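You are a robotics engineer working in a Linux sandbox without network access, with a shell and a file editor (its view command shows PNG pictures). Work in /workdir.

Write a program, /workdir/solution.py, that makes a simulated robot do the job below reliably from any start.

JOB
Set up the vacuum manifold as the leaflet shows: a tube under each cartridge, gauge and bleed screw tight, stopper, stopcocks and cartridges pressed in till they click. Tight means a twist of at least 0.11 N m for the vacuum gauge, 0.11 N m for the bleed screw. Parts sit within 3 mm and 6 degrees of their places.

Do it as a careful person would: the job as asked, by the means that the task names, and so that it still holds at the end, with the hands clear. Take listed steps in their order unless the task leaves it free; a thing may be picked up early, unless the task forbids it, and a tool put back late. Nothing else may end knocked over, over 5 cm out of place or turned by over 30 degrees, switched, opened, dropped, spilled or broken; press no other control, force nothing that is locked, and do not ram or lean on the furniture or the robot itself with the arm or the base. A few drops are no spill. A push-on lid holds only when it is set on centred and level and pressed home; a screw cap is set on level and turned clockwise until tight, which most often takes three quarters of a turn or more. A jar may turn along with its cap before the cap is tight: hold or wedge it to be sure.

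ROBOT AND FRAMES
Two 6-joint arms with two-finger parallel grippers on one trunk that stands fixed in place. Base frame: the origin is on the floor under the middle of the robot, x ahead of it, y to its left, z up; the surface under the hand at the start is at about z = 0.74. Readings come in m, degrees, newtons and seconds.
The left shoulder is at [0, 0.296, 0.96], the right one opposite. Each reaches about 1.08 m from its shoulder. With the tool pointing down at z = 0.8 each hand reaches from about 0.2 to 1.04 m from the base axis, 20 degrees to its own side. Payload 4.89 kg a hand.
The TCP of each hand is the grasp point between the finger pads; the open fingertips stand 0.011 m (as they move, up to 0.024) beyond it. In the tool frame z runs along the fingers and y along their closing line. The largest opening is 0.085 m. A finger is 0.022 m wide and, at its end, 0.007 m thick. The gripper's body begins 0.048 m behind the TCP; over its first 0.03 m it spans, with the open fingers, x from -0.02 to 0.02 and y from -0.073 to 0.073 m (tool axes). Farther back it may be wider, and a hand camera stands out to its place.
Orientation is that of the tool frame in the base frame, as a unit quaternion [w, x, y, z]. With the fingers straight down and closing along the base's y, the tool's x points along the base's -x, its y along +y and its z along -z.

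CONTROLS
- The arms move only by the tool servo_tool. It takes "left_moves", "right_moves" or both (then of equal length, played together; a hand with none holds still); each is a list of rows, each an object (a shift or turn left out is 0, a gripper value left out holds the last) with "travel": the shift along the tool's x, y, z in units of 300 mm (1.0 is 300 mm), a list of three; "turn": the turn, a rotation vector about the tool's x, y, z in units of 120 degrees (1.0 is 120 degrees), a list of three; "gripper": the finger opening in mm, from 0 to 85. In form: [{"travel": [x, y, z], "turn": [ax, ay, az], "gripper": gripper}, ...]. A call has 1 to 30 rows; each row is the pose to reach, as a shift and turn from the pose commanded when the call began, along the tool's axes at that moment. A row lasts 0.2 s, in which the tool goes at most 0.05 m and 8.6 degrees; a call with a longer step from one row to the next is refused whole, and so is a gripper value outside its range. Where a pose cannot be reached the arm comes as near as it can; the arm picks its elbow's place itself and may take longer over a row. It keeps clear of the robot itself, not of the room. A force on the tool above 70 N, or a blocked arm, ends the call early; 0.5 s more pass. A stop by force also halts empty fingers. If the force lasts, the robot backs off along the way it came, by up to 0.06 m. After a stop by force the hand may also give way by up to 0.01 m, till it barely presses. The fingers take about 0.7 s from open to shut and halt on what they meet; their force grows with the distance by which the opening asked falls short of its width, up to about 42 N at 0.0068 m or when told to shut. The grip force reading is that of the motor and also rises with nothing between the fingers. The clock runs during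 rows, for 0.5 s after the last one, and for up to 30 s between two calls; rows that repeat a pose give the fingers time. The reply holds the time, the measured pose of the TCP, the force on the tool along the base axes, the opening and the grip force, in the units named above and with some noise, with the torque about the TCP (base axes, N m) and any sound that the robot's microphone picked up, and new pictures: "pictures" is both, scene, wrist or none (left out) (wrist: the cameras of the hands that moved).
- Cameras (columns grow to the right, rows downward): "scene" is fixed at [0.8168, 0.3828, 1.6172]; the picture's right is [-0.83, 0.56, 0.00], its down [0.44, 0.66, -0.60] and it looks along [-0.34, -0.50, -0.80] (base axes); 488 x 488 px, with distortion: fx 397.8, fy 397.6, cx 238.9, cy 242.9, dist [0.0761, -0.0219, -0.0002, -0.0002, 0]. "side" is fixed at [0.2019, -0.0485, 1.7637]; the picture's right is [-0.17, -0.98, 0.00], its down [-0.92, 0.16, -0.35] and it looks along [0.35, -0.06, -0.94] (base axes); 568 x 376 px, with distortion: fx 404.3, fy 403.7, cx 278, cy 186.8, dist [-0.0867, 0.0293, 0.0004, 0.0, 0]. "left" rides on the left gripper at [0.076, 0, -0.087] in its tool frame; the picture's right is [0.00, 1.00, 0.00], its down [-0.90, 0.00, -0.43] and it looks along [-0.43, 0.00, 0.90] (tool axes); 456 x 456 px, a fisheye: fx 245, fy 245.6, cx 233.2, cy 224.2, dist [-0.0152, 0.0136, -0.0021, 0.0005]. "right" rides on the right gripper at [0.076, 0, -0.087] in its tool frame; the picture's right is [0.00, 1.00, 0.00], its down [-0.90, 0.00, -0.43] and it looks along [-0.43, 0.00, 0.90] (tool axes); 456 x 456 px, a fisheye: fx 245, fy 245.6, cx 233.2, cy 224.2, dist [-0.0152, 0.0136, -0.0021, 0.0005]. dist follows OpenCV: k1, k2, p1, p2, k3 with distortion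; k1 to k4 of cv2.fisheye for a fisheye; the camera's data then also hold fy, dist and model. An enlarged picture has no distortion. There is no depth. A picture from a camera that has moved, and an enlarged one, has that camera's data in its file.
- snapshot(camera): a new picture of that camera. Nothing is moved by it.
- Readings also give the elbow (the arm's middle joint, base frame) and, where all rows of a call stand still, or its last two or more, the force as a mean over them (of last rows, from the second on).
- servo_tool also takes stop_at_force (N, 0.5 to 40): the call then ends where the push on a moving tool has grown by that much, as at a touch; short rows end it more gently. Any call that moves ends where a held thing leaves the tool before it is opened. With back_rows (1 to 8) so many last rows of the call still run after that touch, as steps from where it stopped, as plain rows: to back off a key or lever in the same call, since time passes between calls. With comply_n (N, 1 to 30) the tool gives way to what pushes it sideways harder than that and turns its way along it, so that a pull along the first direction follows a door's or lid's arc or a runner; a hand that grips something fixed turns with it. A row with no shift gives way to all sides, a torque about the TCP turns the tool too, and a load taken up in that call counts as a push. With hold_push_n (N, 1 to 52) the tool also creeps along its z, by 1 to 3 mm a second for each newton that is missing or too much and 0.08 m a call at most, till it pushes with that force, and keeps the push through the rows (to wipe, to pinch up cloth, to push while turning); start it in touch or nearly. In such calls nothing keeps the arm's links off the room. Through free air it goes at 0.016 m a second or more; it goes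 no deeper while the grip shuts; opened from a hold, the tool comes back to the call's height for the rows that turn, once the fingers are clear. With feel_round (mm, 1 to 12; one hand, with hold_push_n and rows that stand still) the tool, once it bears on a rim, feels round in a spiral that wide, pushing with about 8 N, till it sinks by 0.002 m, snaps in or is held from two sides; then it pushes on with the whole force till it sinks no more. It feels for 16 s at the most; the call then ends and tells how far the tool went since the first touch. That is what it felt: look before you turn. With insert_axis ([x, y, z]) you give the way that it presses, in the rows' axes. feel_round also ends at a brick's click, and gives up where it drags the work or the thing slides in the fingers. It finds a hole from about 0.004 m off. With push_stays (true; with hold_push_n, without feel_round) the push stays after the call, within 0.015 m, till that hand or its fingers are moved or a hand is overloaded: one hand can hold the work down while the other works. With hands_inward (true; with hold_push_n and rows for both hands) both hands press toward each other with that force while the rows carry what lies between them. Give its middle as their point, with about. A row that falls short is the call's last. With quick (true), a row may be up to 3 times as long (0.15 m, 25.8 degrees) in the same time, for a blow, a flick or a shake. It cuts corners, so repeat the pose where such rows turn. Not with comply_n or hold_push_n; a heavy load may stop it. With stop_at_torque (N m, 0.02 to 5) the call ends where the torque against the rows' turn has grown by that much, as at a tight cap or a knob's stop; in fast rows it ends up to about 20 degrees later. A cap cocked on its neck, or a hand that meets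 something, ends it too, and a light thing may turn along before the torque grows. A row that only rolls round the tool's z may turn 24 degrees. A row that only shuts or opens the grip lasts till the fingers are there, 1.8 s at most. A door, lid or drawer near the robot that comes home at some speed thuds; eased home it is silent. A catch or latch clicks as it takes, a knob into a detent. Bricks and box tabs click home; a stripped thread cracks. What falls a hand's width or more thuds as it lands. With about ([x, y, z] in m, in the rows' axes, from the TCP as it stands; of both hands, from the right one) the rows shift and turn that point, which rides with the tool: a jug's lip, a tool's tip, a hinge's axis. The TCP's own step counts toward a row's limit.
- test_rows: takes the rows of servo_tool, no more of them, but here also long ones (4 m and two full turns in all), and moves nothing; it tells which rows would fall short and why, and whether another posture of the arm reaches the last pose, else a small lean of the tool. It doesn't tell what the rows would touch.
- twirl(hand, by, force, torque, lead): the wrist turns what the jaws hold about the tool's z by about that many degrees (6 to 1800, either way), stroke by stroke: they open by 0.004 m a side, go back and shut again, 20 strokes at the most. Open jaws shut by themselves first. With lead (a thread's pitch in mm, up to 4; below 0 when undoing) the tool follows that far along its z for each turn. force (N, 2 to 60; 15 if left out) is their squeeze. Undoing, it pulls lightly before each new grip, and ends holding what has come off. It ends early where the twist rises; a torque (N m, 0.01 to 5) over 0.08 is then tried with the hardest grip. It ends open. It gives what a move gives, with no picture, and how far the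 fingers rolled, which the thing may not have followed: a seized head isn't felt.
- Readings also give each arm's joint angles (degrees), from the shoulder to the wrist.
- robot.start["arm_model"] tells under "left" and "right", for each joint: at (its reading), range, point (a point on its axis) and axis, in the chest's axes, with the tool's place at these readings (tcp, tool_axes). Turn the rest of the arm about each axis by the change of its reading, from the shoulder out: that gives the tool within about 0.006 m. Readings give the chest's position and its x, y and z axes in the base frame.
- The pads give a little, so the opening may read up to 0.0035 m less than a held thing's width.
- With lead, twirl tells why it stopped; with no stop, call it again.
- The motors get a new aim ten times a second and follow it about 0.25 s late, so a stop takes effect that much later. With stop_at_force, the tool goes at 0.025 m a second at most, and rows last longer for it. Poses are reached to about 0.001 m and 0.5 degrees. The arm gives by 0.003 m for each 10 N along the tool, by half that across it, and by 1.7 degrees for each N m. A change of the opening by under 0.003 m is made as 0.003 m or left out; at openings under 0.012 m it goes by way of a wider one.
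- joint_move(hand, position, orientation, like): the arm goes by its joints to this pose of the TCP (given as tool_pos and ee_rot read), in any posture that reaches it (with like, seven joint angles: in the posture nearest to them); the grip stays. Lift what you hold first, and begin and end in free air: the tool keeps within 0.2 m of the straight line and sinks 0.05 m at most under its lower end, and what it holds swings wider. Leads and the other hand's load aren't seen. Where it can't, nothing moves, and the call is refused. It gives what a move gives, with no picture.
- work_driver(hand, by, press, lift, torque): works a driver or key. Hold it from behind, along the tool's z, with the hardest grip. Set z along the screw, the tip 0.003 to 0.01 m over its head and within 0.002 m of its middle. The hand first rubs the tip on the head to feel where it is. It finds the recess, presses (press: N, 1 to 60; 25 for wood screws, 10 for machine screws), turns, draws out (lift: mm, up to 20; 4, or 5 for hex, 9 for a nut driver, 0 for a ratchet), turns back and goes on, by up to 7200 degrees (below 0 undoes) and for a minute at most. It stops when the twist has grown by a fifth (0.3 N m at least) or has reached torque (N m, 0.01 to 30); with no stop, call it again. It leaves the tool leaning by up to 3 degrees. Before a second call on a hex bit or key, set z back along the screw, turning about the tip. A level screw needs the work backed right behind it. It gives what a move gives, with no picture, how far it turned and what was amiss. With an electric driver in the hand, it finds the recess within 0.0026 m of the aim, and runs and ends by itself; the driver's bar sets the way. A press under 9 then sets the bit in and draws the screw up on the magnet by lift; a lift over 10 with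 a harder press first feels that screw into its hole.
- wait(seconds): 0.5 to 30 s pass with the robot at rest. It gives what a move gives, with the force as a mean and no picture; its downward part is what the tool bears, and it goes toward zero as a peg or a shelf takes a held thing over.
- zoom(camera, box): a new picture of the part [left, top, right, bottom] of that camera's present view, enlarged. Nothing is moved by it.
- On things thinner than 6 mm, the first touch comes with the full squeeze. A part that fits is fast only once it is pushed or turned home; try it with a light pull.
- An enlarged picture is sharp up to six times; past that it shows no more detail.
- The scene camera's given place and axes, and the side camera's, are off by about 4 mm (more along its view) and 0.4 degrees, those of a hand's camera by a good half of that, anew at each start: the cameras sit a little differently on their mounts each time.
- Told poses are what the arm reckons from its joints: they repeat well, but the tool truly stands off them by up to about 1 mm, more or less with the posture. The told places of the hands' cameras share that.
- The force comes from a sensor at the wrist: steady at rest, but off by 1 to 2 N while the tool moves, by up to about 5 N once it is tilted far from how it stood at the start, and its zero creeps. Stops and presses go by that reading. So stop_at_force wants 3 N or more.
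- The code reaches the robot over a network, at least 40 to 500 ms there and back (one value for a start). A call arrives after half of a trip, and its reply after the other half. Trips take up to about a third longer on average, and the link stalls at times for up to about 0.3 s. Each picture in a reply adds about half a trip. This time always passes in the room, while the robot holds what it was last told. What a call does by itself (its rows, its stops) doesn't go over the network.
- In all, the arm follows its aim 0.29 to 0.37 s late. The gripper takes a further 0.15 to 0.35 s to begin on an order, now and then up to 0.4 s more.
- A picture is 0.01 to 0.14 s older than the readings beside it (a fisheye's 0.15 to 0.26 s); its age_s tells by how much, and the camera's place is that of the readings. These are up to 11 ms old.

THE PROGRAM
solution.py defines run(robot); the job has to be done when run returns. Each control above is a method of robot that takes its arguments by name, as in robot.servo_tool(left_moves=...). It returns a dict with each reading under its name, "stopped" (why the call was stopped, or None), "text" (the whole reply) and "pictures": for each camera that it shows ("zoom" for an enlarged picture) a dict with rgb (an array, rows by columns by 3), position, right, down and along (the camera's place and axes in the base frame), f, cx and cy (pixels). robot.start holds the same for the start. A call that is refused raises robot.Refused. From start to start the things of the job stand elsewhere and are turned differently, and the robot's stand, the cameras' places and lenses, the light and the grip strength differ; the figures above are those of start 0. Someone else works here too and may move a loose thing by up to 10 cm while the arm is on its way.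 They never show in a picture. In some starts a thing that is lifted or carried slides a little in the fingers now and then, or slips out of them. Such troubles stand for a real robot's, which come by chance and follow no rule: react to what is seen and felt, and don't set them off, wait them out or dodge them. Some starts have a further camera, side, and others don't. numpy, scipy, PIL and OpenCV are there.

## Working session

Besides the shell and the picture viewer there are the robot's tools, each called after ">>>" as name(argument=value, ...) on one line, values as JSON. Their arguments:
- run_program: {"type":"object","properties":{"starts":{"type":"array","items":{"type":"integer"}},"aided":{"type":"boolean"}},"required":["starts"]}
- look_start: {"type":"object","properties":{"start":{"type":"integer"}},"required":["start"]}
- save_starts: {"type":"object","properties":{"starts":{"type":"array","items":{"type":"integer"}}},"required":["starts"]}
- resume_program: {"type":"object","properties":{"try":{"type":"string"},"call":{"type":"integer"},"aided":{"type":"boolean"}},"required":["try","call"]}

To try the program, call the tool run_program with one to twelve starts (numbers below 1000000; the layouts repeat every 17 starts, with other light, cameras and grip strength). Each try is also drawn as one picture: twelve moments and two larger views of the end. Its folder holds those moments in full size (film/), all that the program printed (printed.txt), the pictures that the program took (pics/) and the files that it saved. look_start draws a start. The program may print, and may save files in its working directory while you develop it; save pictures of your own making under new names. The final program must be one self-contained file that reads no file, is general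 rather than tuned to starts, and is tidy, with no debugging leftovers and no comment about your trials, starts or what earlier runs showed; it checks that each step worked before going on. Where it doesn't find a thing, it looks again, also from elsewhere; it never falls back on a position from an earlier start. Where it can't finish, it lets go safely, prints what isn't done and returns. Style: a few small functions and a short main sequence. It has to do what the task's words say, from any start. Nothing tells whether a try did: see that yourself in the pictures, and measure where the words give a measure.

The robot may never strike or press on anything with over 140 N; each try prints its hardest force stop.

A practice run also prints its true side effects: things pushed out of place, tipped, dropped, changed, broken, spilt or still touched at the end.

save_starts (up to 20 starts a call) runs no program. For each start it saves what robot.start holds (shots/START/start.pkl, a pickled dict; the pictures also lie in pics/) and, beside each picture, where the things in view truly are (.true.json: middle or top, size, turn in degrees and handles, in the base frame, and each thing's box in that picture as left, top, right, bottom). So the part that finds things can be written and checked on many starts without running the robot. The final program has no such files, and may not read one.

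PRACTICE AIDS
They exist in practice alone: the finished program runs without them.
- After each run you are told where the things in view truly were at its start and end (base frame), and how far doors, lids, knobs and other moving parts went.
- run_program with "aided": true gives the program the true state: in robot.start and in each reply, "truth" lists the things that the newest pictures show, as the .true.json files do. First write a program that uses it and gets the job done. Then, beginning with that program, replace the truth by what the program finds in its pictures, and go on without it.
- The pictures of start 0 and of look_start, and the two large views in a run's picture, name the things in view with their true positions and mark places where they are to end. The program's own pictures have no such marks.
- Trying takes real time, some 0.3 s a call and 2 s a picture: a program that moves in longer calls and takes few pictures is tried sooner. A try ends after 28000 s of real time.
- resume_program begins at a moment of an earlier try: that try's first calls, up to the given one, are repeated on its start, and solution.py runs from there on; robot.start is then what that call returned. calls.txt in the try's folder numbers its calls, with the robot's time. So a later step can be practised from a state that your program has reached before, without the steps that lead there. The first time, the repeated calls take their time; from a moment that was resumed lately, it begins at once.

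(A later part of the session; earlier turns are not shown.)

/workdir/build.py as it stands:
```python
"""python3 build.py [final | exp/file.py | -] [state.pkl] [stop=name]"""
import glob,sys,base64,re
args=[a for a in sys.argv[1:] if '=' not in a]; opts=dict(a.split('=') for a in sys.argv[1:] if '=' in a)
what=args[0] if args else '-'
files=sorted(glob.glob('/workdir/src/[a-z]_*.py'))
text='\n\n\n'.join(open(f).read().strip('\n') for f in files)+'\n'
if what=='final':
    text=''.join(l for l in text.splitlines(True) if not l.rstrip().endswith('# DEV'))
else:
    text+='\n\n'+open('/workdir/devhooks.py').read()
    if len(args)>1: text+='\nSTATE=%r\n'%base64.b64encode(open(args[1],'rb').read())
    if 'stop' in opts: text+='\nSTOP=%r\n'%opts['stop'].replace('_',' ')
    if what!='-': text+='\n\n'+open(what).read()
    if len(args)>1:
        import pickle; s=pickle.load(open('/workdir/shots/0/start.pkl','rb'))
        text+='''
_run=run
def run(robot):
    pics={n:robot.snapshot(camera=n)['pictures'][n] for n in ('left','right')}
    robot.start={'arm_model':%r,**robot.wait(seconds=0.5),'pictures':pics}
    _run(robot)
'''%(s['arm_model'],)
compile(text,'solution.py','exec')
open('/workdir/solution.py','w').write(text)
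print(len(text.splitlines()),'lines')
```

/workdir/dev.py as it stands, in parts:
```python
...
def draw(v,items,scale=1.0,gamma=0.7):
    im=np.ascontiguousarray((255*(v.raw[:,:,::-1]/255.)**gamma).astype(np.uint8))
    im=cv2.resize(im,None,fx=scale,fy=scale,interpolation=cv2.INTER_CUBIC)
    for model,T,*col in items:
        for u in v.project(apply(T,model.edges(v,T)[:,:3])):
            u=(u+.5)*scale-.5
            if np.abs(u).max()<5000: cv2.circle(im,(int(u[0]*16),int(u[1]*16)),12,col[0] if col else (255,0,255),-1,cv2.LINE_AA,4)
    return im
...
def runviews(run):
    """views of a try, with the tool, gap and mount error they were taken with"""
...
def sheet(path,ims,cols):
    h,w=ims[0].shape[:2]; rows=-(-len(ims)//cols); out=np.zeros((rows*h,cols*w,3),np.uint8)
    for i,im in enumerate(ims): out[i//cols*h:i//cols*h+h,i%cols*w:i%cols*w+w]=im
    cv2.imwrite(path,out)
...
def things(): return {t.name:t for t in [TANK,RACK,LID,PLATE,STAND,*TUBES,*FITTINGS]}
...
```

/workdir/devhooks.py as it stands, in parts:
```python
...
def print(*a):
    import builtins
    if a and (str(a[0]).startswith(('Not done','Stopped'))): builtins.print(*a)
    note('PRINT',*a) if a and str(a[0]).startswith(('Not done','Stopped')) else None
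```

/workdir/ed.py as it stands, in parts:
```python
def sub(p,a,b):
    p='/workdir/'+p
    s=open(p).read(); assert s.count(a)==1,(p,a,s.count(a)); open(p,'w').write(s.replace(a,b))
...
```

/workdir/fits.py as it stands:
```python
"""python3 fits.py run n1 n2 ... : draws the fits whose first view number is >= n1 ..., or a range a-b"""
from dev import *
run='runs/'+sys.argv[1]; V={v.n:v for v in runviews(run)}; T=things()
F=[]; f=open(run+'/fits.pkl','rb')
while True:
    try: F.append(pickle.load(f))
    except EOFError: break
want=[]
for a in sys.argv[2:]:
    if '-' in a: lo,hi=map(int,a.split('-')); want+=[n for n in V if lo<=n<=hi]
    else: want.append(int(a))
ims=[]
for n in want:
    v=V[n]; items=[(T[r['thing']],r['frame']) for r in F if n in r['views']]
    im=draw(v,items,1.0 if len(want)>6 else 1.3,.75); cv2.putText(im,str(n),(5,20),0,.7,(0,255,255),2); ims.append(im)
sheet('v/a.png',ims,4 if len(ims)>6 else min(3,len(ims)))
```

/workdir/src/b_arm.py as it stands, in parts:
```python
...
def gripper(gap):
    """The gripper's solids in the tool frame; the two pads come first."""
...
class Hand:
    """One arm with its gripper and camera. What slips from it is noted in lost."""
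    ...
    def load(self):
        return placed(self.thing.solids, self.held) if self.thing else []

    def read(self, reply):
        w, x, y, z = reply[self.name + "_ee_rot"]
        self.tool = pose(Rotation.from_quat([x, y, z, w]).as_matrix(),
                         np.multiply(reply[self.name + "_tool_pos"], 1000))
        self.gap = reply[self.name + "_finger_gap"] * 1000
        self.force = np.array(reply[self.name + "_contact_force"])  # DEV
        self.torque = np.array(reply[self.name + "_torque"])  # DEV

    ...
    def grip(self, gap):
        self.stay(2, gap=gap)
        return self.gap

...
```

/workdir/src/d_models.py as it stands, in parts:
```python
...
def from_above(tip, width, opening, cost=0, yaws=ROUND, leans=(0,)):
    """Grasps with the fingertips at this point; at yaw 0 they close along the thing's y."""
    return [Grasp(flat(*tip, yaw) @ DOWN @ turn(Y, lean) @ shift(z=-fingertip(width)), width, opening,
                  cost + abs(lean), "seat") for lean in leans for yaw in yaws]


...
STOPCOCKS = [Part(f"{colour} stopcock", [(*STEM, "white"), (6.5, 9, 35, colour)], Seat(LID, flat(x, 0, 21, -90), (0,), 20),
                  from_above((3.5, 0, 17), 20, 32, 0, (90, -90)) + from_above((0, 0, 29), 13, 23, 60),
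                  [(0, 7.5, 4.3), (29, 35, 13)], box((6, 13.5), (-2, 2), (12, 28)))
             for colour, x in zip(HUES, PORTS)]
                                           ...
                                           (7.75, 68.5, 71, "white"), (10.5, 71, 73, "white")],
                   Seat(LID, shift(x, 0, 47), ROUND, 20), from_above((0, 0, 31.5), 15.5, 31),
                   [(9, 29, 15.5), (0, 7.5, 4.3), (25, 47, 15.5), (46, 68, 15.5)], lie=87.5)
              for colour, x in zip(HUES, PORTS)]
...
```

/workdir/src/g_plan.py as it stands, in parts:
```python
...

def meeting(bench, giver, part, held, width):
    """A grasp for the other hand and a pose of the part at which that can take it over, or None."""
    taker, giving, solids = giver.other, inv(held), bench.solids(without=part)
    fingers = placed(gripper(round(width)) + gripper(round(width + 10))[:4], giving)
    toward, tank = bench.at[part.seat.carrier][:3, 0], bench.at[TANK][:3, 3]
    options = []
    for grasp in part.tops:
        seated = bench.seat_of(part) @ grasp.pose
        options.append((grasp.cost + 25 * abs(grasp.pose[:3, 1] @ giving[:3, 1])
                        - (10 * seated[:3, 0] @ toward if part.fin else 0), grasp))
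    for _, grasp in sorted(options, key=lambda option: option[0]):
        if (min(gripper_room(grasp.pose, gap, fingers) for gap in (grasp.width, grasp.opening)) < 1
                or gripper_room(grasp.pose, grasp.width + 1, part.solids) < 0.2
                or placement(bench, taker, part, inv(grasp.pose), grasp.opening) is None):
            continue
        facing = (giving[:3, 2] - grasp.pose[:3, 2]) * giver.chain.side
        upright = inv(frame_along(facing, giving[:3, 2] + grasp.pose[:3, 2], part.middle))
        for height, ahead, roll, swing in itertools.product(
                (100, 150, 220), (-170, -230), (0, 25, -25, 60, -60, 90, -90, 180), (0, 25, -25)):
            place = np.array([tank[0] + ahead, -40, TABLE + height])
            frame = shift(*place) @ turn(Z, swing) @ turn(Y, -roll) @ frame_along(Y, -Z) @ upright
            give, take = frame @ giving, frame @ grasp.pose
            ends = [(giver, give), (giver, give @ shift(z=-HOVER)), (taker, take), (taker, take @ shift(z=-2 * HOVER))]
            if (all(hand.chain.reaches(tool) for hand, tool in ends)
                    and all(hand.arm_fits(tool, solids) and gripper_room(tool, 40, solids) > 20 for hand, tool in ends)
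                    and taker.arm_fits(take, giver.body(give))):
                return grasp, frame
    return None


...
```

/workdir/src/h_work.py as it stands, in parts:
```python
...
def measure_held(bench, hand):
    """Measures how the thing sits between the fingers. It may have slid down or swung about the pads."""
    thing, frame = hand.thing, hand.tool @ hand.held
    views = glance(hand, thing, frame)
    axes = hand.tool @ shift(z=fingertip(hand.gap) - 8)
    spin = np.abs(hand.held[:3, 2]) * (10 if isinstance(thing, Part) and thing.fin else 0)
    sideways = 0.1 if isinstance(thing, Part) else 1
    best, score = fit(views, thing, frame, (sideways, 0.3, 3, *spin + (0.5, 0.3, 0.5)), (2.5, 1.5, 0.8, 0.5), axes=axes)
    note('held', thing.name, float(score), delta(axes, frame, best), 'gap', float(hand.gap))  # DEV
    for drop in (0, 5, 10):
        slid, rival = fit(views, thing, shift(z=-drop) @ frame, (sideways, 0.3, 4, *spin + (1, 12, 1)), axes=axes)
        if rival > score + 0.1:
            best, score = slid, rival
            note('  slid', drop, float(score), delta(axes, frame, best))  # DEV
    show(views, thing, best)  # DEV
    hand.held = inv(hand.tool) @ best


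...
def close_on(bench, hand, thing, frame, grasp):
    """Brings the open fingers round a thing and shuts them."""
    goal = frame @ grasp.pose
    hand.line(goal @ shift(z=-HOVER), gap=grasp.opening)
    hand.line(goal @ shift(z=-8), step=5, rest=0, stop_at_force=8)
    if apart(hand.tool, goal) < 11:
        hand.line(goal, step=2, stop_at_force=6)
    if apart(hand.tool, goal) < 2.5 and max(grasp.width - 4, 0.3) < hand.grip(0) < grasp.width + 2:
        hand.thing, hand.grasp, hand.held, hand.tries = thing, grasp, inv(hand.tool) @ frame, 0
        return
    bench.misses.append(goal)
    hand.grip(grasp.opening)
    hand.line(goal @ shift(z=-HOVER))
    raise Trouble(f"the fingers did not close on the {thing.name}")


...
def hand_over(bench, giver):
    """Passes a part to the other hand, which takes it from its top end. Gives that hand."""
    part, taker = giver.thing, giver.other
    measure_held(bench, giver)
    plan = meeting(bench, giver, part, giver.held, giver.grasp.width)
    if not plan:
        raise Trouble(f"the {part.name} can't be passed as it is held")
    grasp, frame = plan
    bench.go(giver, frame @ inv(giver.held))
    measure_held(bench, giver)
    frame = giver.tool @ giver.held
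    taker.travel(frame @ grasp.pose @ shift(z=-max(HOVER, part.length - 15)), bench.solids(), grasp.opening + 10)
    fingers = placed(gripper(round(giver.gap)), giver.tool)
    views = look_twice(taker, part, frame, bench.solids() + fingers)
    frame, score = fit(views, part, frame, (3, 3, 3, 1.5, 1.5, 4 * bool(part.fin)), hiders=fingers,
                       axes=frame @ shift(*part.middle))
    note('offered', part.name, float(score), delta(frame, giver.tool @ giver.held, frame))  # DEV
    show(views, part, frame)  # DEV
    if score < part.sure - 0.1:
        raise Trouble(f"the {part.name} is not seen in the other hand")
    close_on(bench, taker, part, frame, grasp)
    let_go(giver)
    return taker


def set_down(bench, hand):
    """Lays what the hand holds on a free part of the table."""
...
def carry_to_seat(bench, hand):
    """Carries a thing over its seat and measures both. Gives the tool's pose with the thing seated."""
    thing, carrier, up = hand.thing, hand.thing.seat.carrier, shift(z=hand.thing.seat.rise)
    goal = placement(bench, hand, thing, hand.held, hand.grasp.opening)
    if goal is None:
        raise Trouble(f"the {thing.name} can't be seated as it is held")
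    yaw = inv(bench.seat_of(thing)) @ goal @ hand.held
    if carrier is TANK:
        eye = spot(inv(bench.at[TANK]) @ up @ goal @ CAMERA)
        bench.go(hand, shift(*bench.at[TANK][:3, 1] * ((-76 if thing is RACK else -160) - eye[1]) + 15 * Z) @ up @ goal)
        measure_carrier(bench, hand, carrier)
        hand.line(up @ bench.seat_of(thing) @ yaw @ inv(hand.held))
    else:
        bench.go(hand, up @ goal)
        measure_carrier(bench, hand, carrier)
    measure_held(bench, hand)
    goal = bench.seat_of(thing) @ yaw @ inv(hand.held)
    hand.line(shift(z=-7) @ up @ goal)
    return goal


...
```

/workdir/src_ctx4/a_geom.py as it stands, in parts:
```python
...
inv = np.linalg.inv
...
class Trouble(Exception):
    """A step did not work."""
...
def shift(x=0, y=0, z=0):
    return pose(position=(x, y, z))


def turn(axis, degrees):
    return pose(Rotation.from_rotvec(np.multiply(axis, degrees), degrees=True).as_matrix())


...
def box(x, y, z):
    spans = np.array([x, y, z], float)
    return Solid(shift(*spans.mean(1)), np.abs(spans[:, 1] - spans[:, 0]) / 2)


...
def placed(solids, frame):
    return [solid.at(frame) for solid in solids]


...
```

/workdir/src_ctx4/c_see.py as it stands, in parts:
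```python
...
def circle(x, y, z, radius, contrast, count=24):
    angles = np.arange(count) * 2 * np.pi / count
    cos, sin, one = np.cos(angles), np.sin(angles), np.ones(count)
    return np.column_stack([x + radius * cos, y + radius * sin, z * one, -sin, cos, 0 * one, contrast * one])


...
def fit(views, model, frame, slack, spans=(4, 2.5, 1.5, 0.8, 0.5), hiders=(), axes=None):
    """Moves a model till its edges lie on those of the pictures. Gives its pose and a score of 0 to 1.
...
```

```bash
cd /workdir; N=1 ./lg 022_start0 "" 170 135
```

```text
## ===== red stopcock call 297 t 0.00
## plan red stopcock right pass w 20 room 4.73 (754.7 -330.5 763.8 163.3 177.4)
## measure red stopcock 0.68 0.54 0.68 0.67 (769.5 -331.7 747.3 -108.2 90.1) was (771.1 -332.1 744.5 -107.9 87.6)
## plan red stopcock right pass w 20 room 4.96 (752.3 -329.6 765.8 161.8 179.9)
## held red stopcock 0.60 d[-0.0 0.1 -0.2 | 0.5 0.0 0.2] gap 19.90
## TROUBLE the red stopcock can't be passed as it is held
## held red stopcock 0.61 d[-0.0 0.0 0.1 | 0.6 0.0 0.1] gap 19.90
## TROUBLE the red stopcock can't be passed as it is held
## held red stopcock 0.61 d[-0.0 0.0 0.0 | 0.7 0.0 0.1] gap 19.90
## TROUBLE the red stopcock can't be passed as it is held
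## plan red stopcock right pass w 4.30 room 28.24 (751.9 -46.9 765.0 -108.6 180.0)
## measure red stopcock 0.75 0.72 0.75 0.72 (751.8 -50.5 746.6 -18.3 89.8) was (750.7 -50.2 746.4 -18.6 90.0)
## plan red stopcock right pass w 4.30 room 29.41 (752.9 -47.2 765.2 -108.2 179.8)
## held red stopcock 0.68 d[0.0 0.0 1.0 | 2.5 -0.0 0.0] gap 4.50
## held red stopcock 0.71 d[-0.0 -0.1 -1.2 | -3.0 0.1 -0.0] gap 4.50
## offered red stopcock 0.75 d[1.1 0.1 -2.2 | -0.2 -0.7 -0.0]
## carrier lid 0.91 (615.8 -14.8 829.7 -91.6 0.0) d[0.5 -0.6 -0.9 | -0.0 0.0 0.0]
## held red stopcock 0.71 d[0.0 0.0 -0.6 | 0.1 0.0 -1.0] gap 19.90
## touch red stopcock 1.48
## pressed red stopcock 18 0.28 True
## seated red stopcock 0.73 d[-0.2 -0.4 0.3 | 0.2 -0.0 -0.5]
## ===== yellow stopcock call 350 t 822.40
## plan yellow stopcock right pass w 4.30 room 70.00 (399.3 -139.8 763.8 109.2 179.8)
## measure yellow stopcock 0.78 0.77 0.78 0.77 (399.3 -143.0 746.1 19.2 89.8) was (400.4 -143.1 745.2 19.1 89.8)
## plan yellow stopcock right pass w 4.30 room 70.00 (398.1 -139.6 764.7 109.2 179.8)
## held yellow stopcock 0.63 d[-0.0 -0.1 -0.3 | 5.1 -0.0 0.1] gap 4.50
## held yellow stopcock 0.68 d[0.0 -0.0 0.3 | 2.4 -0.0 0.0] gap 4.50
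## offered yellow stopcock 0.63 d[1.2 0.6 -2.3 | 0.4 -0.8 -2.6]
## carrier lid 0.91 (616.3 -14.6 829.6 -91.6 0.0) d[-0.2 0.4 -0.1 | -0.0 0.0 -0.0]
## held yellow stopcock 0.65 d[0.0 -0.2 0.4 | 0.2 0.1 -13.4] gap 19.90
## touch yellow stopcock 6.35
## felt yellow stopcock 0.55 d[-1.0 1.6 -0.5 | 1.3 0.2 -0.8]
## pressed yellow stopcock 18 -1.05 True
## seated yellow stopcock 0.67 d[0.5 -0.6 0.4 | 0.2 -0.0 1.1]
## ===== green stopcock call 387 t 889.60
## plan green stopcock right pass w 4.30 room 27.81 (722.4 -422.4 766.5 133.6 165.7)
## measure green stopcock 0.70 0.67 0.70 0.68 (727.6 -426.7 747.5 43.1 89.8) was (728.7 -429.0 745.8 43.8 90.7)
## plan green stopcock right pass w 4.30 room 27.39 (721.2 -419.8 768.2 133.2 164.8)
## held green stopcock 0.57 d[-0.0 0.0 -0.4 | -4.7 -0.0 -0.3] gap 3.60
## TROUBLE the green stopcock slipped from the fingers
## plan green stopcock right pass w 4.30 room 9.79 (711.4 -400.7 764.9 124.1 180.0)
## measure green stopcock 0.69 0.69 0.69 0.69 (712.3 -402.8 747.2 -145.7 90.0) was (713.4 -403.6 746.3 -145.9 90.0)
## plan green stopcock right pass w 4.30 room 8.91 (710.3 -399.9 765.9 124.3 180.0)
## held green stopcock 0.60 d[0.0 -0.1 -0.3 | 3.2 -0.0 0.0] gap 4.50
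## held green stopcock 0.53 d[0.0 -0.1 0.2 | 3.6 -0.0 0.0] gap 4.50
## slid 0 0.64 d[0.0 -0.0 0.7 | 3.0 -5.7 0.3]
## offered green stopcock 0.52 d[-0.7 1.6 -2.4 | -0.3 0.6 -5.9]
## carrier lid 0.90 (615.9 -14.5 829.6 -91.7 0.0) d[-0.1 -0.3 0.0 | -0.0 0.0 -0.1]
## held green stopcock 0.66 d[-0.0 0.2 1.3 | -0.1 -0.0 3.3] gap 19.90
## touch green stopcock -0.33
## pressed green stopcock 18 -2.03 True
## seated green stopcock 0.72 d[0.1 -0.2 0.2 | 0.2 -0.0 1.0]
## ===== blue stopcock call 438 t 985.90
## plan blue stopcock right pass w 4.30 room 15.07 (557.3 -446.4 767.0 172.5 168.0)
## measure blue stopcock 0.73 0.72 0.73 0.72 (558.1 -450.9 747.7 82.8 89.9) was (560.3 -451.3 746.4 82.4 89.9)
## plan blue stopcock right pass w 4.30 room 16.25 (555.2 -446.1 768.4 172.9 168.0)
## held blue stopcock 0.60 d[0.0 0.0 1.1 | -0.3 0.0 0.0] gap 4.50
## held blue stopcock 0.61 d[-0.0 0.0 -0.1 | -0.1 -0.0 0.0] gap 4.50
## offered blue stopcock 0.78 d[1.7 -0.0 -1.4 | -1.3 -0.5 -0.6]
## carrier lid 0.87 (616.3 -14.5 829.5 -91.7 0.0) d[-0.0 0.3 -0.1 | -0.0 0.0 0.0]
## held blue stopcock 0.66 d[0.0 -0.5 0.6 | 0.2 0.0 0.7] gap 19.90
## touch blue stopcock 1.74
## pressed blue stopcock 18 0.34 True
## seated blue stopcock 0.72 d[0.1 -0.2 0.3 | 0.2 -0.0 1.1]
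## ===== purple stopcock call 473 t 1045.60
## plan purple stopcock right shift w 13 room 1.52 (678.4 -209.3 766.9 89.2 167.9)
## measure purple stopcock 0.68 0.59 0.68 0.68 (680.6 -231.5 748.0 -0.2 90.1) was (682.4 -232.8 745.5 0.4 88.3)
## plan purple stopcock right shift w 13 room 1.00 (680.8 -190.5 766.7 89.8 179.9)
## measure purple stopcock 0.67 0.65 0.67 0.65 (680.4 -232.3 746.5 -0.3 90.0) was (680.6 -231.5 748.0 -0.2 90.1)
## plan purple stopcock right shift w 13 room 0.99 (680.7 -191.3 766.2 89.7 180.0)
## plan purple stopcock right pass w 4.30 room 25.27 (745.0 -87.8 765.1 89.7 180.0)
## measure purple stopcock 0.63 0.63 0.63 0.63 (745.3 -80.4 748.0 1.4 90.0) was (745.1 -84.3 746.5 -0.3 90.0)
## plan purple stopcock right pass w 4.30 room 25.02 (745.4 -83.9 766.6 91.4 180.0)
## held purple stopcock 0.71 d[0.0 -0.3 -0.2 | -3.3 0.0 -0.4] gap 4.50
## held purple stopcock 0.74 d[0.0 0.0 0.2 | -0.7 0.0 0.1] gap 4.50
## offered purple stopcock 0.41 d[0.0 2.6 2.4 | 1.8 -0.1 -5.8]
## carrier lid 0.82 (616.2 -14.2 829.4 -91.8 0.0) d[-0.3 -0.0 -0.1 | -0.0 0.0 -0.0]
## held purple stopcock 0.57 d[0.0 0.1 2.6 | 0.1 -0.0 13.7] gap 19.90
## slid 5 0.74 d[-0.0 0.2 4.4 | 0.4 -0.2 -2.1]
## touch purple stopcock 1.73
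## pressed purple stopcock 18 0.13 True
## seated purple stopcock 0.72 d[-0.2 -0.2 0.2 | 0.2 0.0 0.8]
## ===== red cartridge call 527 t 1150.30
## plan red cartridge right pass w 15.50 room 57.48 (444.2 -401.2 767.3 -103.5 173.6)
## measure red cartridge 0.58 0.57 0.61 0.62 (440.0 -417.6 748.5 75.1 88.2) was (440.3 -417.3 746.6 77.7 83.6)
## plan red cartridge right pass w 15.50 room 55.24 (444.5 -400.0 766.3 -104.1 178.2)
## held red cartridge 0.52 d[-0.0 -0.1 0.3 | 0.0 0.2 -0.1] gap 15.70
## held red cartridge 0.53 d[-0.0 0.0 -0.1 | -0.0 0.2 0.0] gap 15.70
## offered red cartridge 0.73 d[1.2 -0.3 -0.1 | 0.0 -0.7 0.1]
## TROUBLE the fingers did not close on the red cartridge
## held red cartridge 0.53 d[0.0 0.1 -0.2 | -0.0 -0.3 0.2] gap 15.10
## held red cartridge 0.54 d[0.0 -0.0 0.1 | 0.0 -0.2 -0.0] gap 15.10
## offered red cartridge 0.73 d[1.0 -0.3 -0.1 | 0.0 -0.1 -0.0]
## TROUBLE the fingers did not close on the red cartridge
## held red cartridge 0.54 d[0.0 0.0 -0.0 | 0.0 -0.2 -0.0] gap 15.10
## held red cartridge 0.55 d[0.0 -0.0 0.0 | 0.0 -0.1 0.0] gap 15.10
## offered red cartridge 0.70 d[1.0 0.7 -0.9 | 0.1 -0.0 -0.0]
## TROUBLE the fingers did not close on the red cartridge
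## plan red cartridge right pass w 15.50 room 70.00 (425.1 -85.3 767.7 -90.2 180.0)
## measure red cartridge 0.63 0.55 0.63 0.61 (426.0 -104.2 748.4 88.9 87.4) was (425.0 -103.3 750.5 -0.2 90.0)
## plan red cartridge right pass w 15.50 room 70.00 (426.3 -87.0 767.9 -91.0 177.4)
## held red cartridge 0.61 d[-0.0 -0.0 -0.8 | 0.0 0.3 0.1] gap 15.10
## held red cartridge 0.59 d[-0.0 -0.1 0.0 | 0.0 0.2 0.1] gap 15.10
## offered red cartridge 0.75 d[1.5 0.1 -0.2 | -0.1 0.2 -0.0]
## TROUBLE the fingers did not close on the red cartridge
## held red cartridge 0.57 d[-0.0 0.0 0.2 | -0.0 0.2 -0.1] gap 15.10
## held red cartridge 0.59 d[-0.0 -0.0 -0.1 | -0.0 0.1 0.0] gap 15.10
## offered red cartridge 0.76 d[1.5 -0.3 0.3 | 0.0 0.1 -0.0]
## TROUBLE the fingers did not close on the red cartridge
## held red cartridge 0.60 d[-0.0 -0.2 -0.5 | 0.0 0.0 0.0] gap 15.10
## held red cartridge 0.60 d[-0.0 0.2 0.4 | -0.0 0.0 -0.1] gap 15.10
## offered red cartridge 0.75 d[1.7 0.1 0.1 | -0.0 -0.0 -0.0]
## TROUBLE the fingers did not close on the red cartridge
## ===== yellow cartridge call 652 t 1379.30
## plan yellow cartridge right pass w 15.50 room 19.93 (811.9 -120.0 768.7 -108.3 162.1)
## measure yellow cartridge 0.67 0.46 0.68 0.68 (804.5 -140.7 748.1 72.4 87.3) was (805.1 -140.8 746.5 -106.8 92.9)
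## plan yellow cartridge right pass w 15.50 room 15.78 (810.1 -122.8 768.2 -107.3 167.7)
## held yellow cartridge 0.57 d[0.0 0.3 0.4 | -0.0 -0.1 -0.1] gap 15.70
## held yellow cartridge 0.58 d[0.0 -0.1 -0.1 | -0.0 -0.1 0.1] gap 15.70
## offered yellow cartridge 0.75 d[0.8 1.1 -1.7 | 0.2 0.5 0.1]
## TROUBLE the fingers did not close on the yellow cartridge
## held yellow cartridge 0.58 d[0.0 -0.1 -0.3 | -0.0 -0.0 0.1] gap 15.70
## held yellow cartridge 0.57 d[0.0 0.3 0.4 | 0.0 -0.0 -0.3] gap 15.70
## offered yellow cartridge 0.75 d[0.1 1.1 -0.8 | 0.5 0.5 -0.6]
## TROUBLE the fingers did not close on the yellow cartridge
## held yellow cartridge 0.56 d[-0.0 -0.4 -0.3 | -0.0 0.0 0.3] gap 15.70
## held yellow cartridge 0.55 d[0.0 0.3 0.3 | 0.0 -0.0 -0.2] gap 15.70
## offered yellow cartridge 0.74 d[0.5 1.2 -1.3 | 0.5 0.6 -0.1]
## TROUBLE the fingers did not close on the yellow cartridge
## plan yellow cartridge right pass w 15.50 room 35.07 (452.2 -160.0 767.7 -134.5 180.0)
## measure yellow cartridge 0.61 0.52 0.60 0.59 (438.6 -171.0 748.4 45.9 88.0) was (439.6 -172.8 750.5 -44.5 90.0)
## plan yellow cartridge right pass w 15.50 room 32.87 (450.6 -158.4 766.2 -133.6 178.0)
## held yellow cartridge 0.54 d[0.0 0.1 -0.6 | -0.0 -0.1 0.1] gap 15.70
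## held yellow cartridge 0.61 d[0.0 -0.2 0.1 | 0.0 -0.1 0.1] gap 15.10
## offered yellow cartridge 0.73 d[1.3 -0.2 1.1 | 0.2 -0.3 0.1]
## TROUBLE the fingers did not close on the yellow cartridge
## held yellow cartridge 0.56 d[0.0 0.3 -0.3 | -0.0 -0.2 -0.2] gap 15.10
## held yellow cartridge 0.60 d[0.0 -0.1 0.3 | 0.0 -0.0 -0.0] gap 15.10
## offered yellow cartridge 0.66 d[1.4 -0.3 0.3 | 0.4 -0.3 -0.0]
## TROUBLE the fingers did not close on the yellow cartridge
## held yellow cartridge 0.58 d[0.0 -0.0 -0.1 | 0.0 -0.1 0.0] gap 15.10
## held yellow cartridge 0.60 d[0.0 -0.0 0.0 | 0.0 -0.0 -0.0] gap 15.10
## offered yellow cartridge 0.70 d[1.2 -0.4 0.3 | 0.3 -0.2 -0.0]
## TROUBLE the fingers did not close on the yellow cartridge
## ===== green cartridge call 770 t 1596.60
## PRINT Stopped: dev stop
## PRINT Not done: red cartridge, yellow cartridge, green cartridge, blue cartridge, purple cartridge
```

```bash
cd /workdir && ./lg 022_start0 "offered red cartridge" 9 230; ./lg 022_start0 "offered yellow stopcock" 22 230 ; ./lg 022_start0 "held green stopcock" 6 200;  python3 fits.py 022_start0 $(grep -B4 "offered red cartridge" runs/022_start0/log.txt | grep zoom | head -2 | cut -d' ' -f1) $(grep -B4 "offered purple stop" runs/022_start0/log.txt | grep zoom | head -2 | cut -d' ' -f1) $(grep -B1 "held yellow stopcock" runs/022_start0/log.txt | grep zoom | tail -2 | cut -d' ' -f1)
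```

```text
## offered red cartridge 0.73 d[1.2 -0.3 -0.1 | 0.0 -0.7 0.1]
547 1184.9s l n5 -> (444.3 5.4 884.2 -0.3 135.7) gap 30.8 F[0. 0.7 2.2] 
548 1187.1s l n8 saf=8 -> (444.3 -20.5 858.8 -0.3 135.7) gap 30.8 F[0.1 0.6 1.2] 
549 1189.2s l n7 saf=6 -> (444.5 -26.0 852.5 -0.2 135.2) gap 30.8 F[1.1 0.2 2.5] 
550 1190.8s l n2 -> (444.5 -26.0 852.4 -0.2 135.2) gap 17.9 F[0.2 0.8 2.1] 
551 1192.5s l n2 -> (444.5 -26.0 852.5 -0.2 135.2) gap 31.1 F[0. 0.8 1.7] 
552 1194.0s l n4 -> (444.8 5.1 884.0 -0.2 135.2) gap 31.1 F[0.6 0.3 2.1] 
## TROUBLE the fingers did not close on the red cartridge
## held red cartridge 0.53 d[0.0 0.1 -0.2 | -0.0 -0.3 0.2] gap 15.10
## offered yellow stopcock 0.63 d[1.2 0.6 -2.3 | 0.4 -0.8 -2.6]
370 855.9s l n5 -> (441.6 8.3 885.7 -129.1 135.0) gap 31.6 F[0.1 0.6 1.4] 
371 858.2s l n8 saf=8 -> (440.4 -18.1 860.1 -129.1 135.1) gap 31.6 F[0.1 0.4 2.3] 
372 860.0s l n6 saf=6 -> (440.8 -22.9 854.1 -129.1 135.0) gap 31.6 F[0.1 0.3 1.9] 
373 861.7s l n2 -> (440.2 -23.7 854.1 -129.1 135.1) gap 19.9 F[0. 0.2 1.9] 
374 863.0s r n2 -> (443.6 -68.3 838.3 -90.3 134.8) gap 14.0 F[-1.7 -1.1 0.8] 
375 865.0s r n7 -> (443.6 -107.2 876.7 -90.3 134.9) gap 14.0 F[-1.5 -0.7 0.6] 
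376 869.0s r n16 -> (399.1 -339.7 1100.5 -179.8 179.8) gap 14.0 F[-0.3 -0.2 -0.5] 
377 872.5s l n13 -> (613.4 27.2 911.6 -91.6 179.9) gap 19.9 F[ 0.9 -0.3 0.1] 
## carrier lid 0.91 (616.3 -14.6 829.6 -91.6 0.0) d[-0.2 0.4 -0.1 | -0.0 0.0 -0.0]
## held yellow stopcock 0.65 d[0.0 -0.2 0.4 | 0.2 0.1 -13.4] gap 19.90
381 874.4s l n4 -> (614.2 26.5 904.9 -104.8 179.9) gap 19.9 F[0.4 0.7 0.9] 
382 876.5s l n15 saf=5 -> (614.0 27.1 898.1 -104.8 179.9) gap 19.9 F[0.2 0.3 1.7] STOP 8 force |
## touch yellow stopcock 6.35
383 883.4s l n8 hold_push_n=10 insert_axis=[0.0015850064791142373, 0.0012207751922470767, 0.9999979987291928] feel_round=4 -> (612.7 28.6 892.3 -104.1 178.9) gap 19.9 F[ 1.9 -0.4 1.6] STOP 8 (left hand): it sank and bears again, o
## felt yellow stopcock 0.55 d[-1.0 1.6 -0.5 | 1.3 0.2 -0.8]
384 885.7s l n8 hold_push_n=18 insert_axis=[-0.004753992384419932, 0.01910589373158427, 0.9998061634042502] -> (612.6 28.4 890.7 -104.3 178.8) gap 19.9 F[ 0.6 0.3 17.7] heard: snap
## pressed yellow stopcock 18 -1.05 True
385 887.6s l n2 -> (612.7 28.4 890.8 -104.3 178.9) gap 31.6 F[1. 0. 1.1] 
386 889.6s l n7 -> (611.5 29.1 938.5 -104.3 178.9) gap 31.6 F[0.2 0. 0.3] 
## seated yellow stopcock 0.67 d[0.5 -0.6 0.4 | 0.2 -0.0 1.1]
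## ===== green stopcock call 387 t 889.60
## held green stopcock 0.57 d[-0.0 0.0 -0.4 | -4.7 -0.0 -0.3] gap 3.60
400 912.6s r n14 -> (715.8 -410.9 857.9 133.3 164.6) gap 0.0 F[-0.2 -0.6 -0.7] STOP 1 (right hand): the held thing left the tool; STOP 1 (right hand): the held thing left the tool; 
## TROUBLE the green stopcock slipped from the fingers
401 915.9s r n13 -> (794.9 -395.7 947.5 -150.2 176.0) gap 85.1 F[-0.4 -0.7 -0.5] 
## plan green stopcock right pass w 4.30 room 9.79 (711.4 -400.7 764.9 124.1 180.0)
403 924.8s r n14 -> (711.9 -401.1 809.7 124.2 179.8) gap 24.9 F[-0.7 -0.5 0.2] 
```

View /workdir/v/a.png

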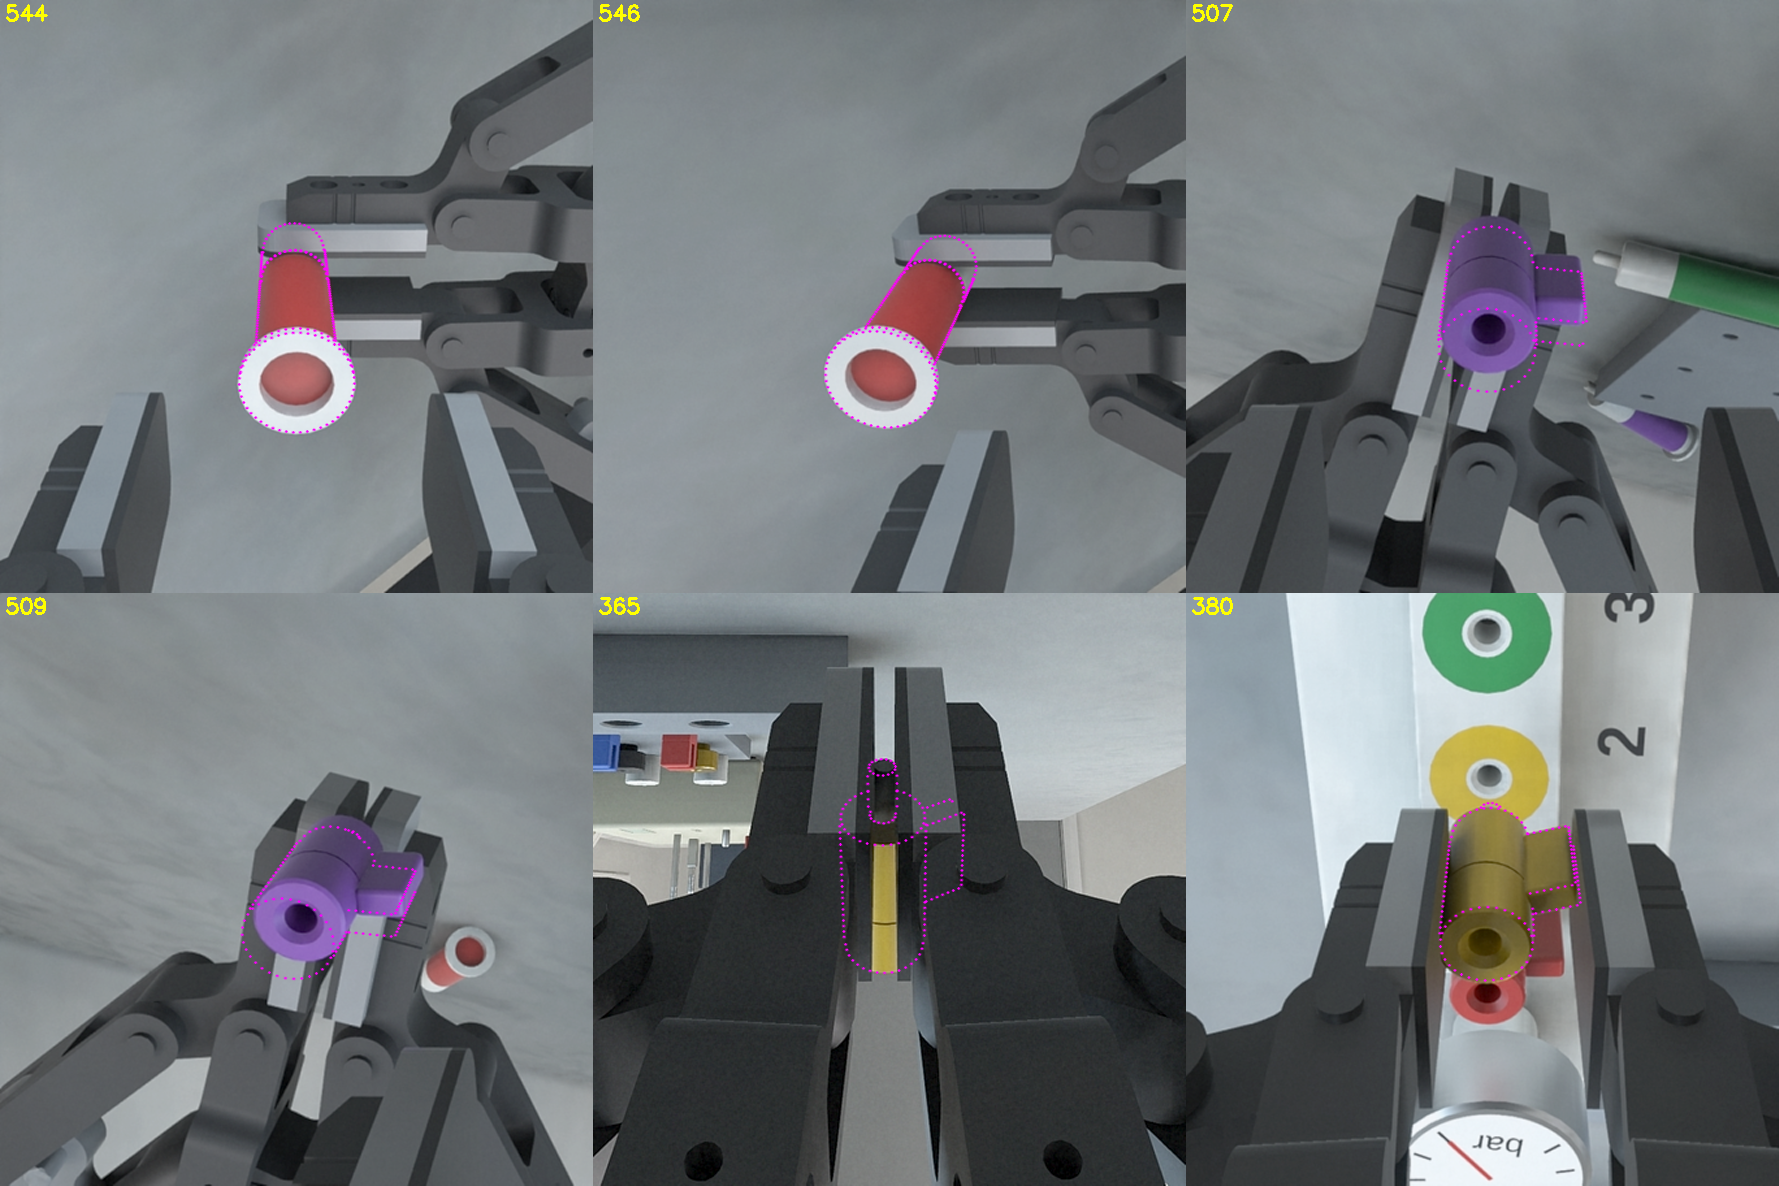

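```bash
cd /workdir && python3 - <<'E'
from ed import *
sub('src/d_models.py','from_above((0, 0, 31.5), 15.5, 31),\n                   [(9, 29, 15.5), (0, 7.5, 4.3), (25, 47, 15.5), (46, 68, 15.5)], lie=87.5)',
 'from_above((0, 0, 27.5), 15.5, 31),\n                   [(9, 25, 15.5), (9, 19, 15.5), (0, 7.5, 4.3), (25, 47, 15.5), (46, 68, 15.5)],\n                   more=[circle(0, 0, 73, 6.7, 0, 24)], lie=87.5)')
sub('src/d_models.py','box((6, 13.5), (-2, 2), (12, 28)))','box((6, 13.5), (-2, 2), (12, 28)), [circle(0, 0, 35, 3.9, 0, 16)])')
sub('src/g_plan.py','def meeting(bench, giver, part, held, width):','def meeting(bench, giver, part, held, width, margin=1):')
sub('src/g_plan.py','for gap in (grasp.width, grasp.opening)) < 1\n','for gap in (grasp.width, grasp.opening)) < margin\n')
sub('src/h_work.py','''    plan = meeting(bench, giver, part, giver.held, giver.grasp.width)
    if not plan:
''','''    plan = meeting(bench, giver, part, giver.held, giver.grasp.width, 0.1)
    if not plan:
        set_down(bench, giver)
''')
sub('src/h_work.py','''    if goal is None:
        raise Trouble(f"the {thing.name} can't be seated''','''    if goal is None:
        set_down(bench, hand)
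        raise Trouble(f"the {thing.name} can't be seated''')
sub('src/h_work.py','''    frame, score = fit(views, part, frame, (3, 3, 3, 1.5, 1.5, 4 * bool(part.fin)), hiders=fingers,
                       axes=frame @ shift(*part.middle))
''','''    guesses = [frame @ shift(z=along) @ turn(Z, spin) for along in (0, -3, 3) for spin in (0, -12, 12)[:3 if part.fin else 1]]
    frame, score = max((fit(views, part, guess, (3, 3, 3, 2, 2, 12 * bool(part.fin)), hiders=fingers,
                            axes=guess @ shift(*part.middle)) for guess in guesses), key=lambda item: item[1])
''')
sub('src/h_work.py','(10 if isinstance(thing, Part) and thing.fin else 0)','(10 if thing in STOPCOCKS and hand.grasp.use == "seat" else 0)')
sub('src/h_work.py','< hand.grip(0) < grasp.width + 2:','< hand.grip(0) < grasp.width + 2.5:')
E
cat > /tmp/t3.py <<'E'
import sys; sys.path.insert(0,'/workdir')
from dev import *
run='runs/022_start0'; V={v.n:v for v in runviews(run)}; T=things()
F=[]; f=open(run+'/fits.pkl','rb')
while True:
    try: F.append(pickle.load(f))
    except EOFError: break
log=open(run+'/log.txt').read().split('\n')
def delta(axes,a,b):
    d=inv(axes)@b@inv(a)@axes
    return 'd[%.1f %.1f %.1f | %.1f %.1f %.1f]'%(*d[:3,3],*Rotation.from_matrix(d[:3,:3]).as_rotvec(degrees=True))
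ims=[]
for i,l in enumerate(log):
    if l.startswith('## offered') and ('stopcock' in l or len(ims)<8 and 'red cart' in l):
        n=int(log[i-1].split()[0]); r=next(r for r in F if n in r['views']); part=T[r['thing']]; views=[V[k] for k in r['views']]; frame=r['frame']
        fingers=placed(gripper(round(views[0].other[1])),views[0].other[0])
        guesses = [frame @ shift(z=along) @ turn(Z, spin) for along in (0, -3, 3,-5) for spin in (0, -12, 12)[:3 if part.fin else 1]]
        res=[fit(views, part, guess, (3, 3, 3, 2, 2, 12 * bool(part.fin)), hiders=fingers,axes=guess @ shift(*part.middle)) for guess in guesses]
        f2,s=max(res,key=lambda x:x[1]); print(l[3:70],'->',round(s,2),delta(frame,frame,f2),' '.join('%.2f'%x[1] for x in res))
        ims.append(draw(views[0],[(part,f2)],1.0)[60:400,60:400])
sheet('v/a.png',[cv2.resize(i,None,fx=1.3,fy=1.3) for i in ims[:6]],3)
E
python3 /tmp/t3.py
```

```text
offered red stopcock 0.75 d[1.1 0.1 -2.2 | -0.2 -0.7 -0.0] -> 0.7 d[0.1 0.2 0.0 | 0.4 -0.2 -0.3] 0.69 0.69 0.69 0.69 0.69 0.54 0.69 0.70 0.69 0.43 0.45 0.40
offered yellow stopcock 0.63 d[1.2 0.6 -2.3 | 0.4 -0.8 -2.6] -> 0.69 d[-0.0 0.2 0.2 | 0.1 0.1 14.2] 0.69 0.58 0.69 0.69 0.69 0.69 0.58 0.58 0.69 0.42 0.43 0.69
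offered green stopcock 0.52 d[-0.7 1.6 -2.4 | -0.3 0.6 -5.9] -> 0.71 d[0.1 -0.4 -0.5 | -2.6 -0.3 -2.6] 0.71 0.71 0.70 0.71 0.71 0.54 0.71 0.44 0.70 0.71 0.70 0.54
offered blue stopcock 0.78 d[1.7 -0.0 -1.4 | -1.3 -0.5 -0.6] -> 0.73 d[-0.0 -0.1 0.0 | -0.2 0.1 -0.0] 0.72 0.72 0.72 0.72 0.72 0.60 0.73 0.72 0.73 0.71 0.43 0.39
offered purple stopcock 0.41 d[0.0 2.6 2.4 | 1.8 -0.1 -5.8] -> 0.68 d[0.1 -0.4 -5.4 | -0.5 -0.1 1.8] 0.45 0.42 0.68 0.68 0.57 0.68 0.45 0.40 0.43 0.68 0.68 0.68
offered red cartridge 0.73 d[1.2 -0.3 -0.1 | 0.0 -0.7 0.1] -> 0.74 d[-0.0 -0.1 0.0 | -0.0 0.0 -0.0] 0.73 0.73 0.74 0.73
offered red cartridge 0.73 d[1.0 -0.3 -0.1 | 0.0 -0.1 -0.0] -> 0.74 d[-0.0 -0.1 -0.1 | -0.1 0.0 0.0] 0.74 0.74 0.74 0.74
offered red cartridge 0.70 d[1.0 0.7 -0.9 | 0.1 -0.0 -0.0] -> 0.7 d[-0.0 -0.1 -0.1 | -0.1 0.1 -0.0] 0.69 0.70 0.69 0.70
```

View /workdir/v/a.png

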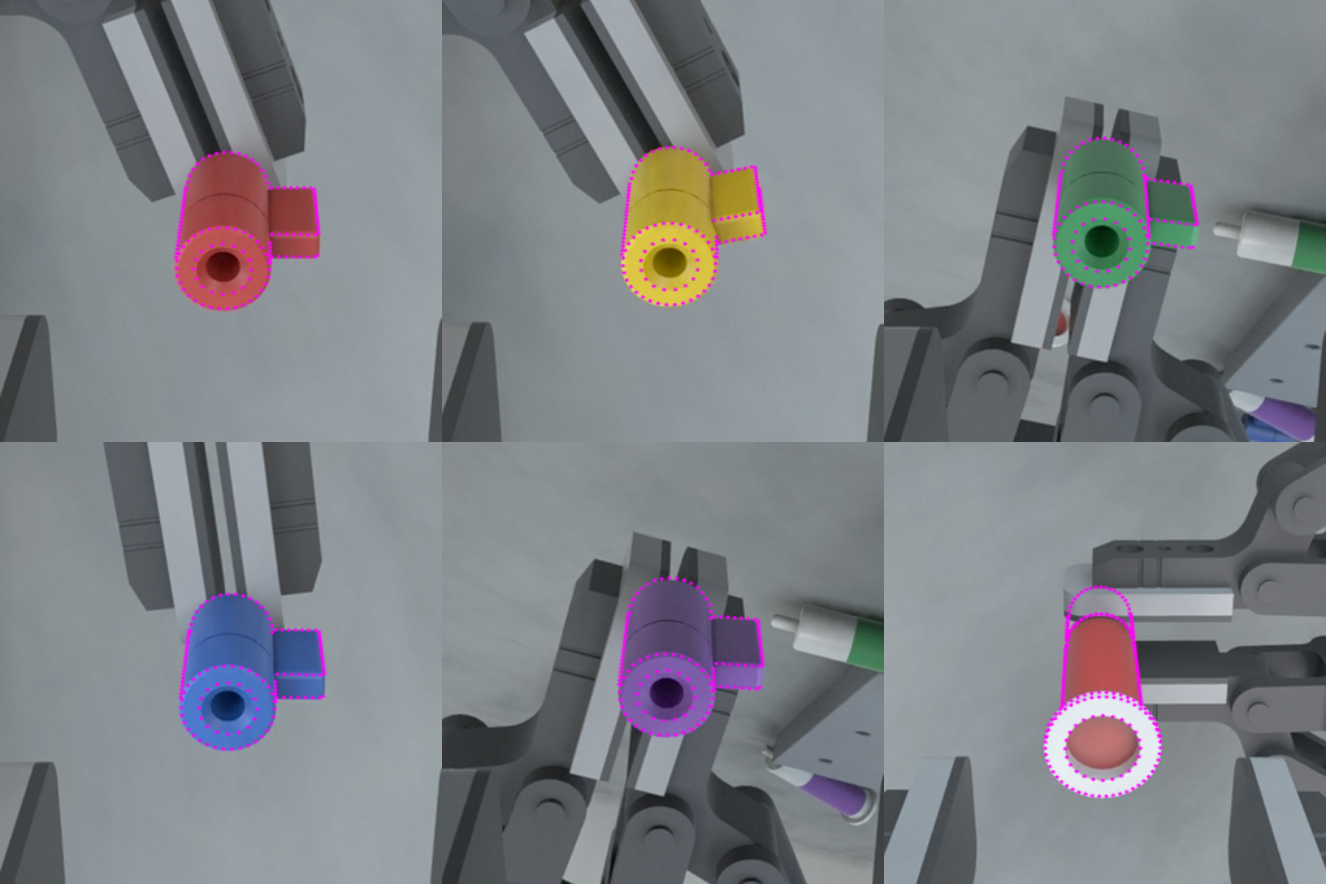

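```bash
cd /workdir && sed -i 's/\[circle(0, 0, 35, 3.9, 0, 16)\]/[circle(0, 0, 33.6, 2.4, -1, 16)]/' src/d_models.py && python3 /tmp/t3.py | cut -c1-120
python3 build.py -
```

```text
offered red stopcock 0.75 d[1.1 0.1 -2.2 | -0.2 -0.7 -0.0] -> 0.77 d[0.1 0.2 -0.1 | 0.7 -0.3 -0.1] 0.77 0.77 0.76 0.77 0
offered yellow stopcock 0.63 d[1.2 0.6 -2.3 | 0.4 -0.8 -2.6] -> 0.75 d[-0.0 0.5 0.3 | 1.1 -0.1 13.9] 0.75 0.65 0.75 0.75
offered green stopcock 0.52 d[-0.7 1.6 -2.4 | -0.3 0.6 -5.9] -> 0.76 d[0.0 -0.3 -0.2 | -2.7 -0.2 -2.9] 0.76 0.76 0.76 0.
offered blue stopcock 0.78 d[1.7 -0.0 -1.4 | -1.3 -0.5 -0.6] -> 0.74 d[0.2 0.3 0.2 | 0.6 -0.3 -0.0] 0.74 0.74 0.74 0.74 
offered purple stopcock 0.41 d[0.0 2.6 2.4 | 1.8 -0.1 -5.8] -> 0.75 d[0.1 -0.2 -5.1 | -0.1 0.0 1.9] 0.75 0.65 0.75 0.75 
offered red cartridge 0.73 d[1.2 -0.3 -0.1 | 0.0 -0.7 0.1] -> 0.74 d[-0.0 -0.1 0.0 | -0.0 0.0 -0.0] 0.73 0.73 0.74 0.73
offered red cartridge 0.73 d[1.0 -0.3 -0.1 | 0.0 -0.1 -0.0] -> 0.74 d[-0.0 -0.1 -0.1 | -0.1 0.0 0.0] 0.74 0.74 0.74 0.74
offered red cartridge 0.70 d[1.0 0.7 -0.9 | 0.1 -0.0 -0.0] -> 0.7 d[-0.0 -0.1 -0.1 | -0.1 0.1 -0.0] 0.69 0.70 0.69 0.70
1627 lines
```

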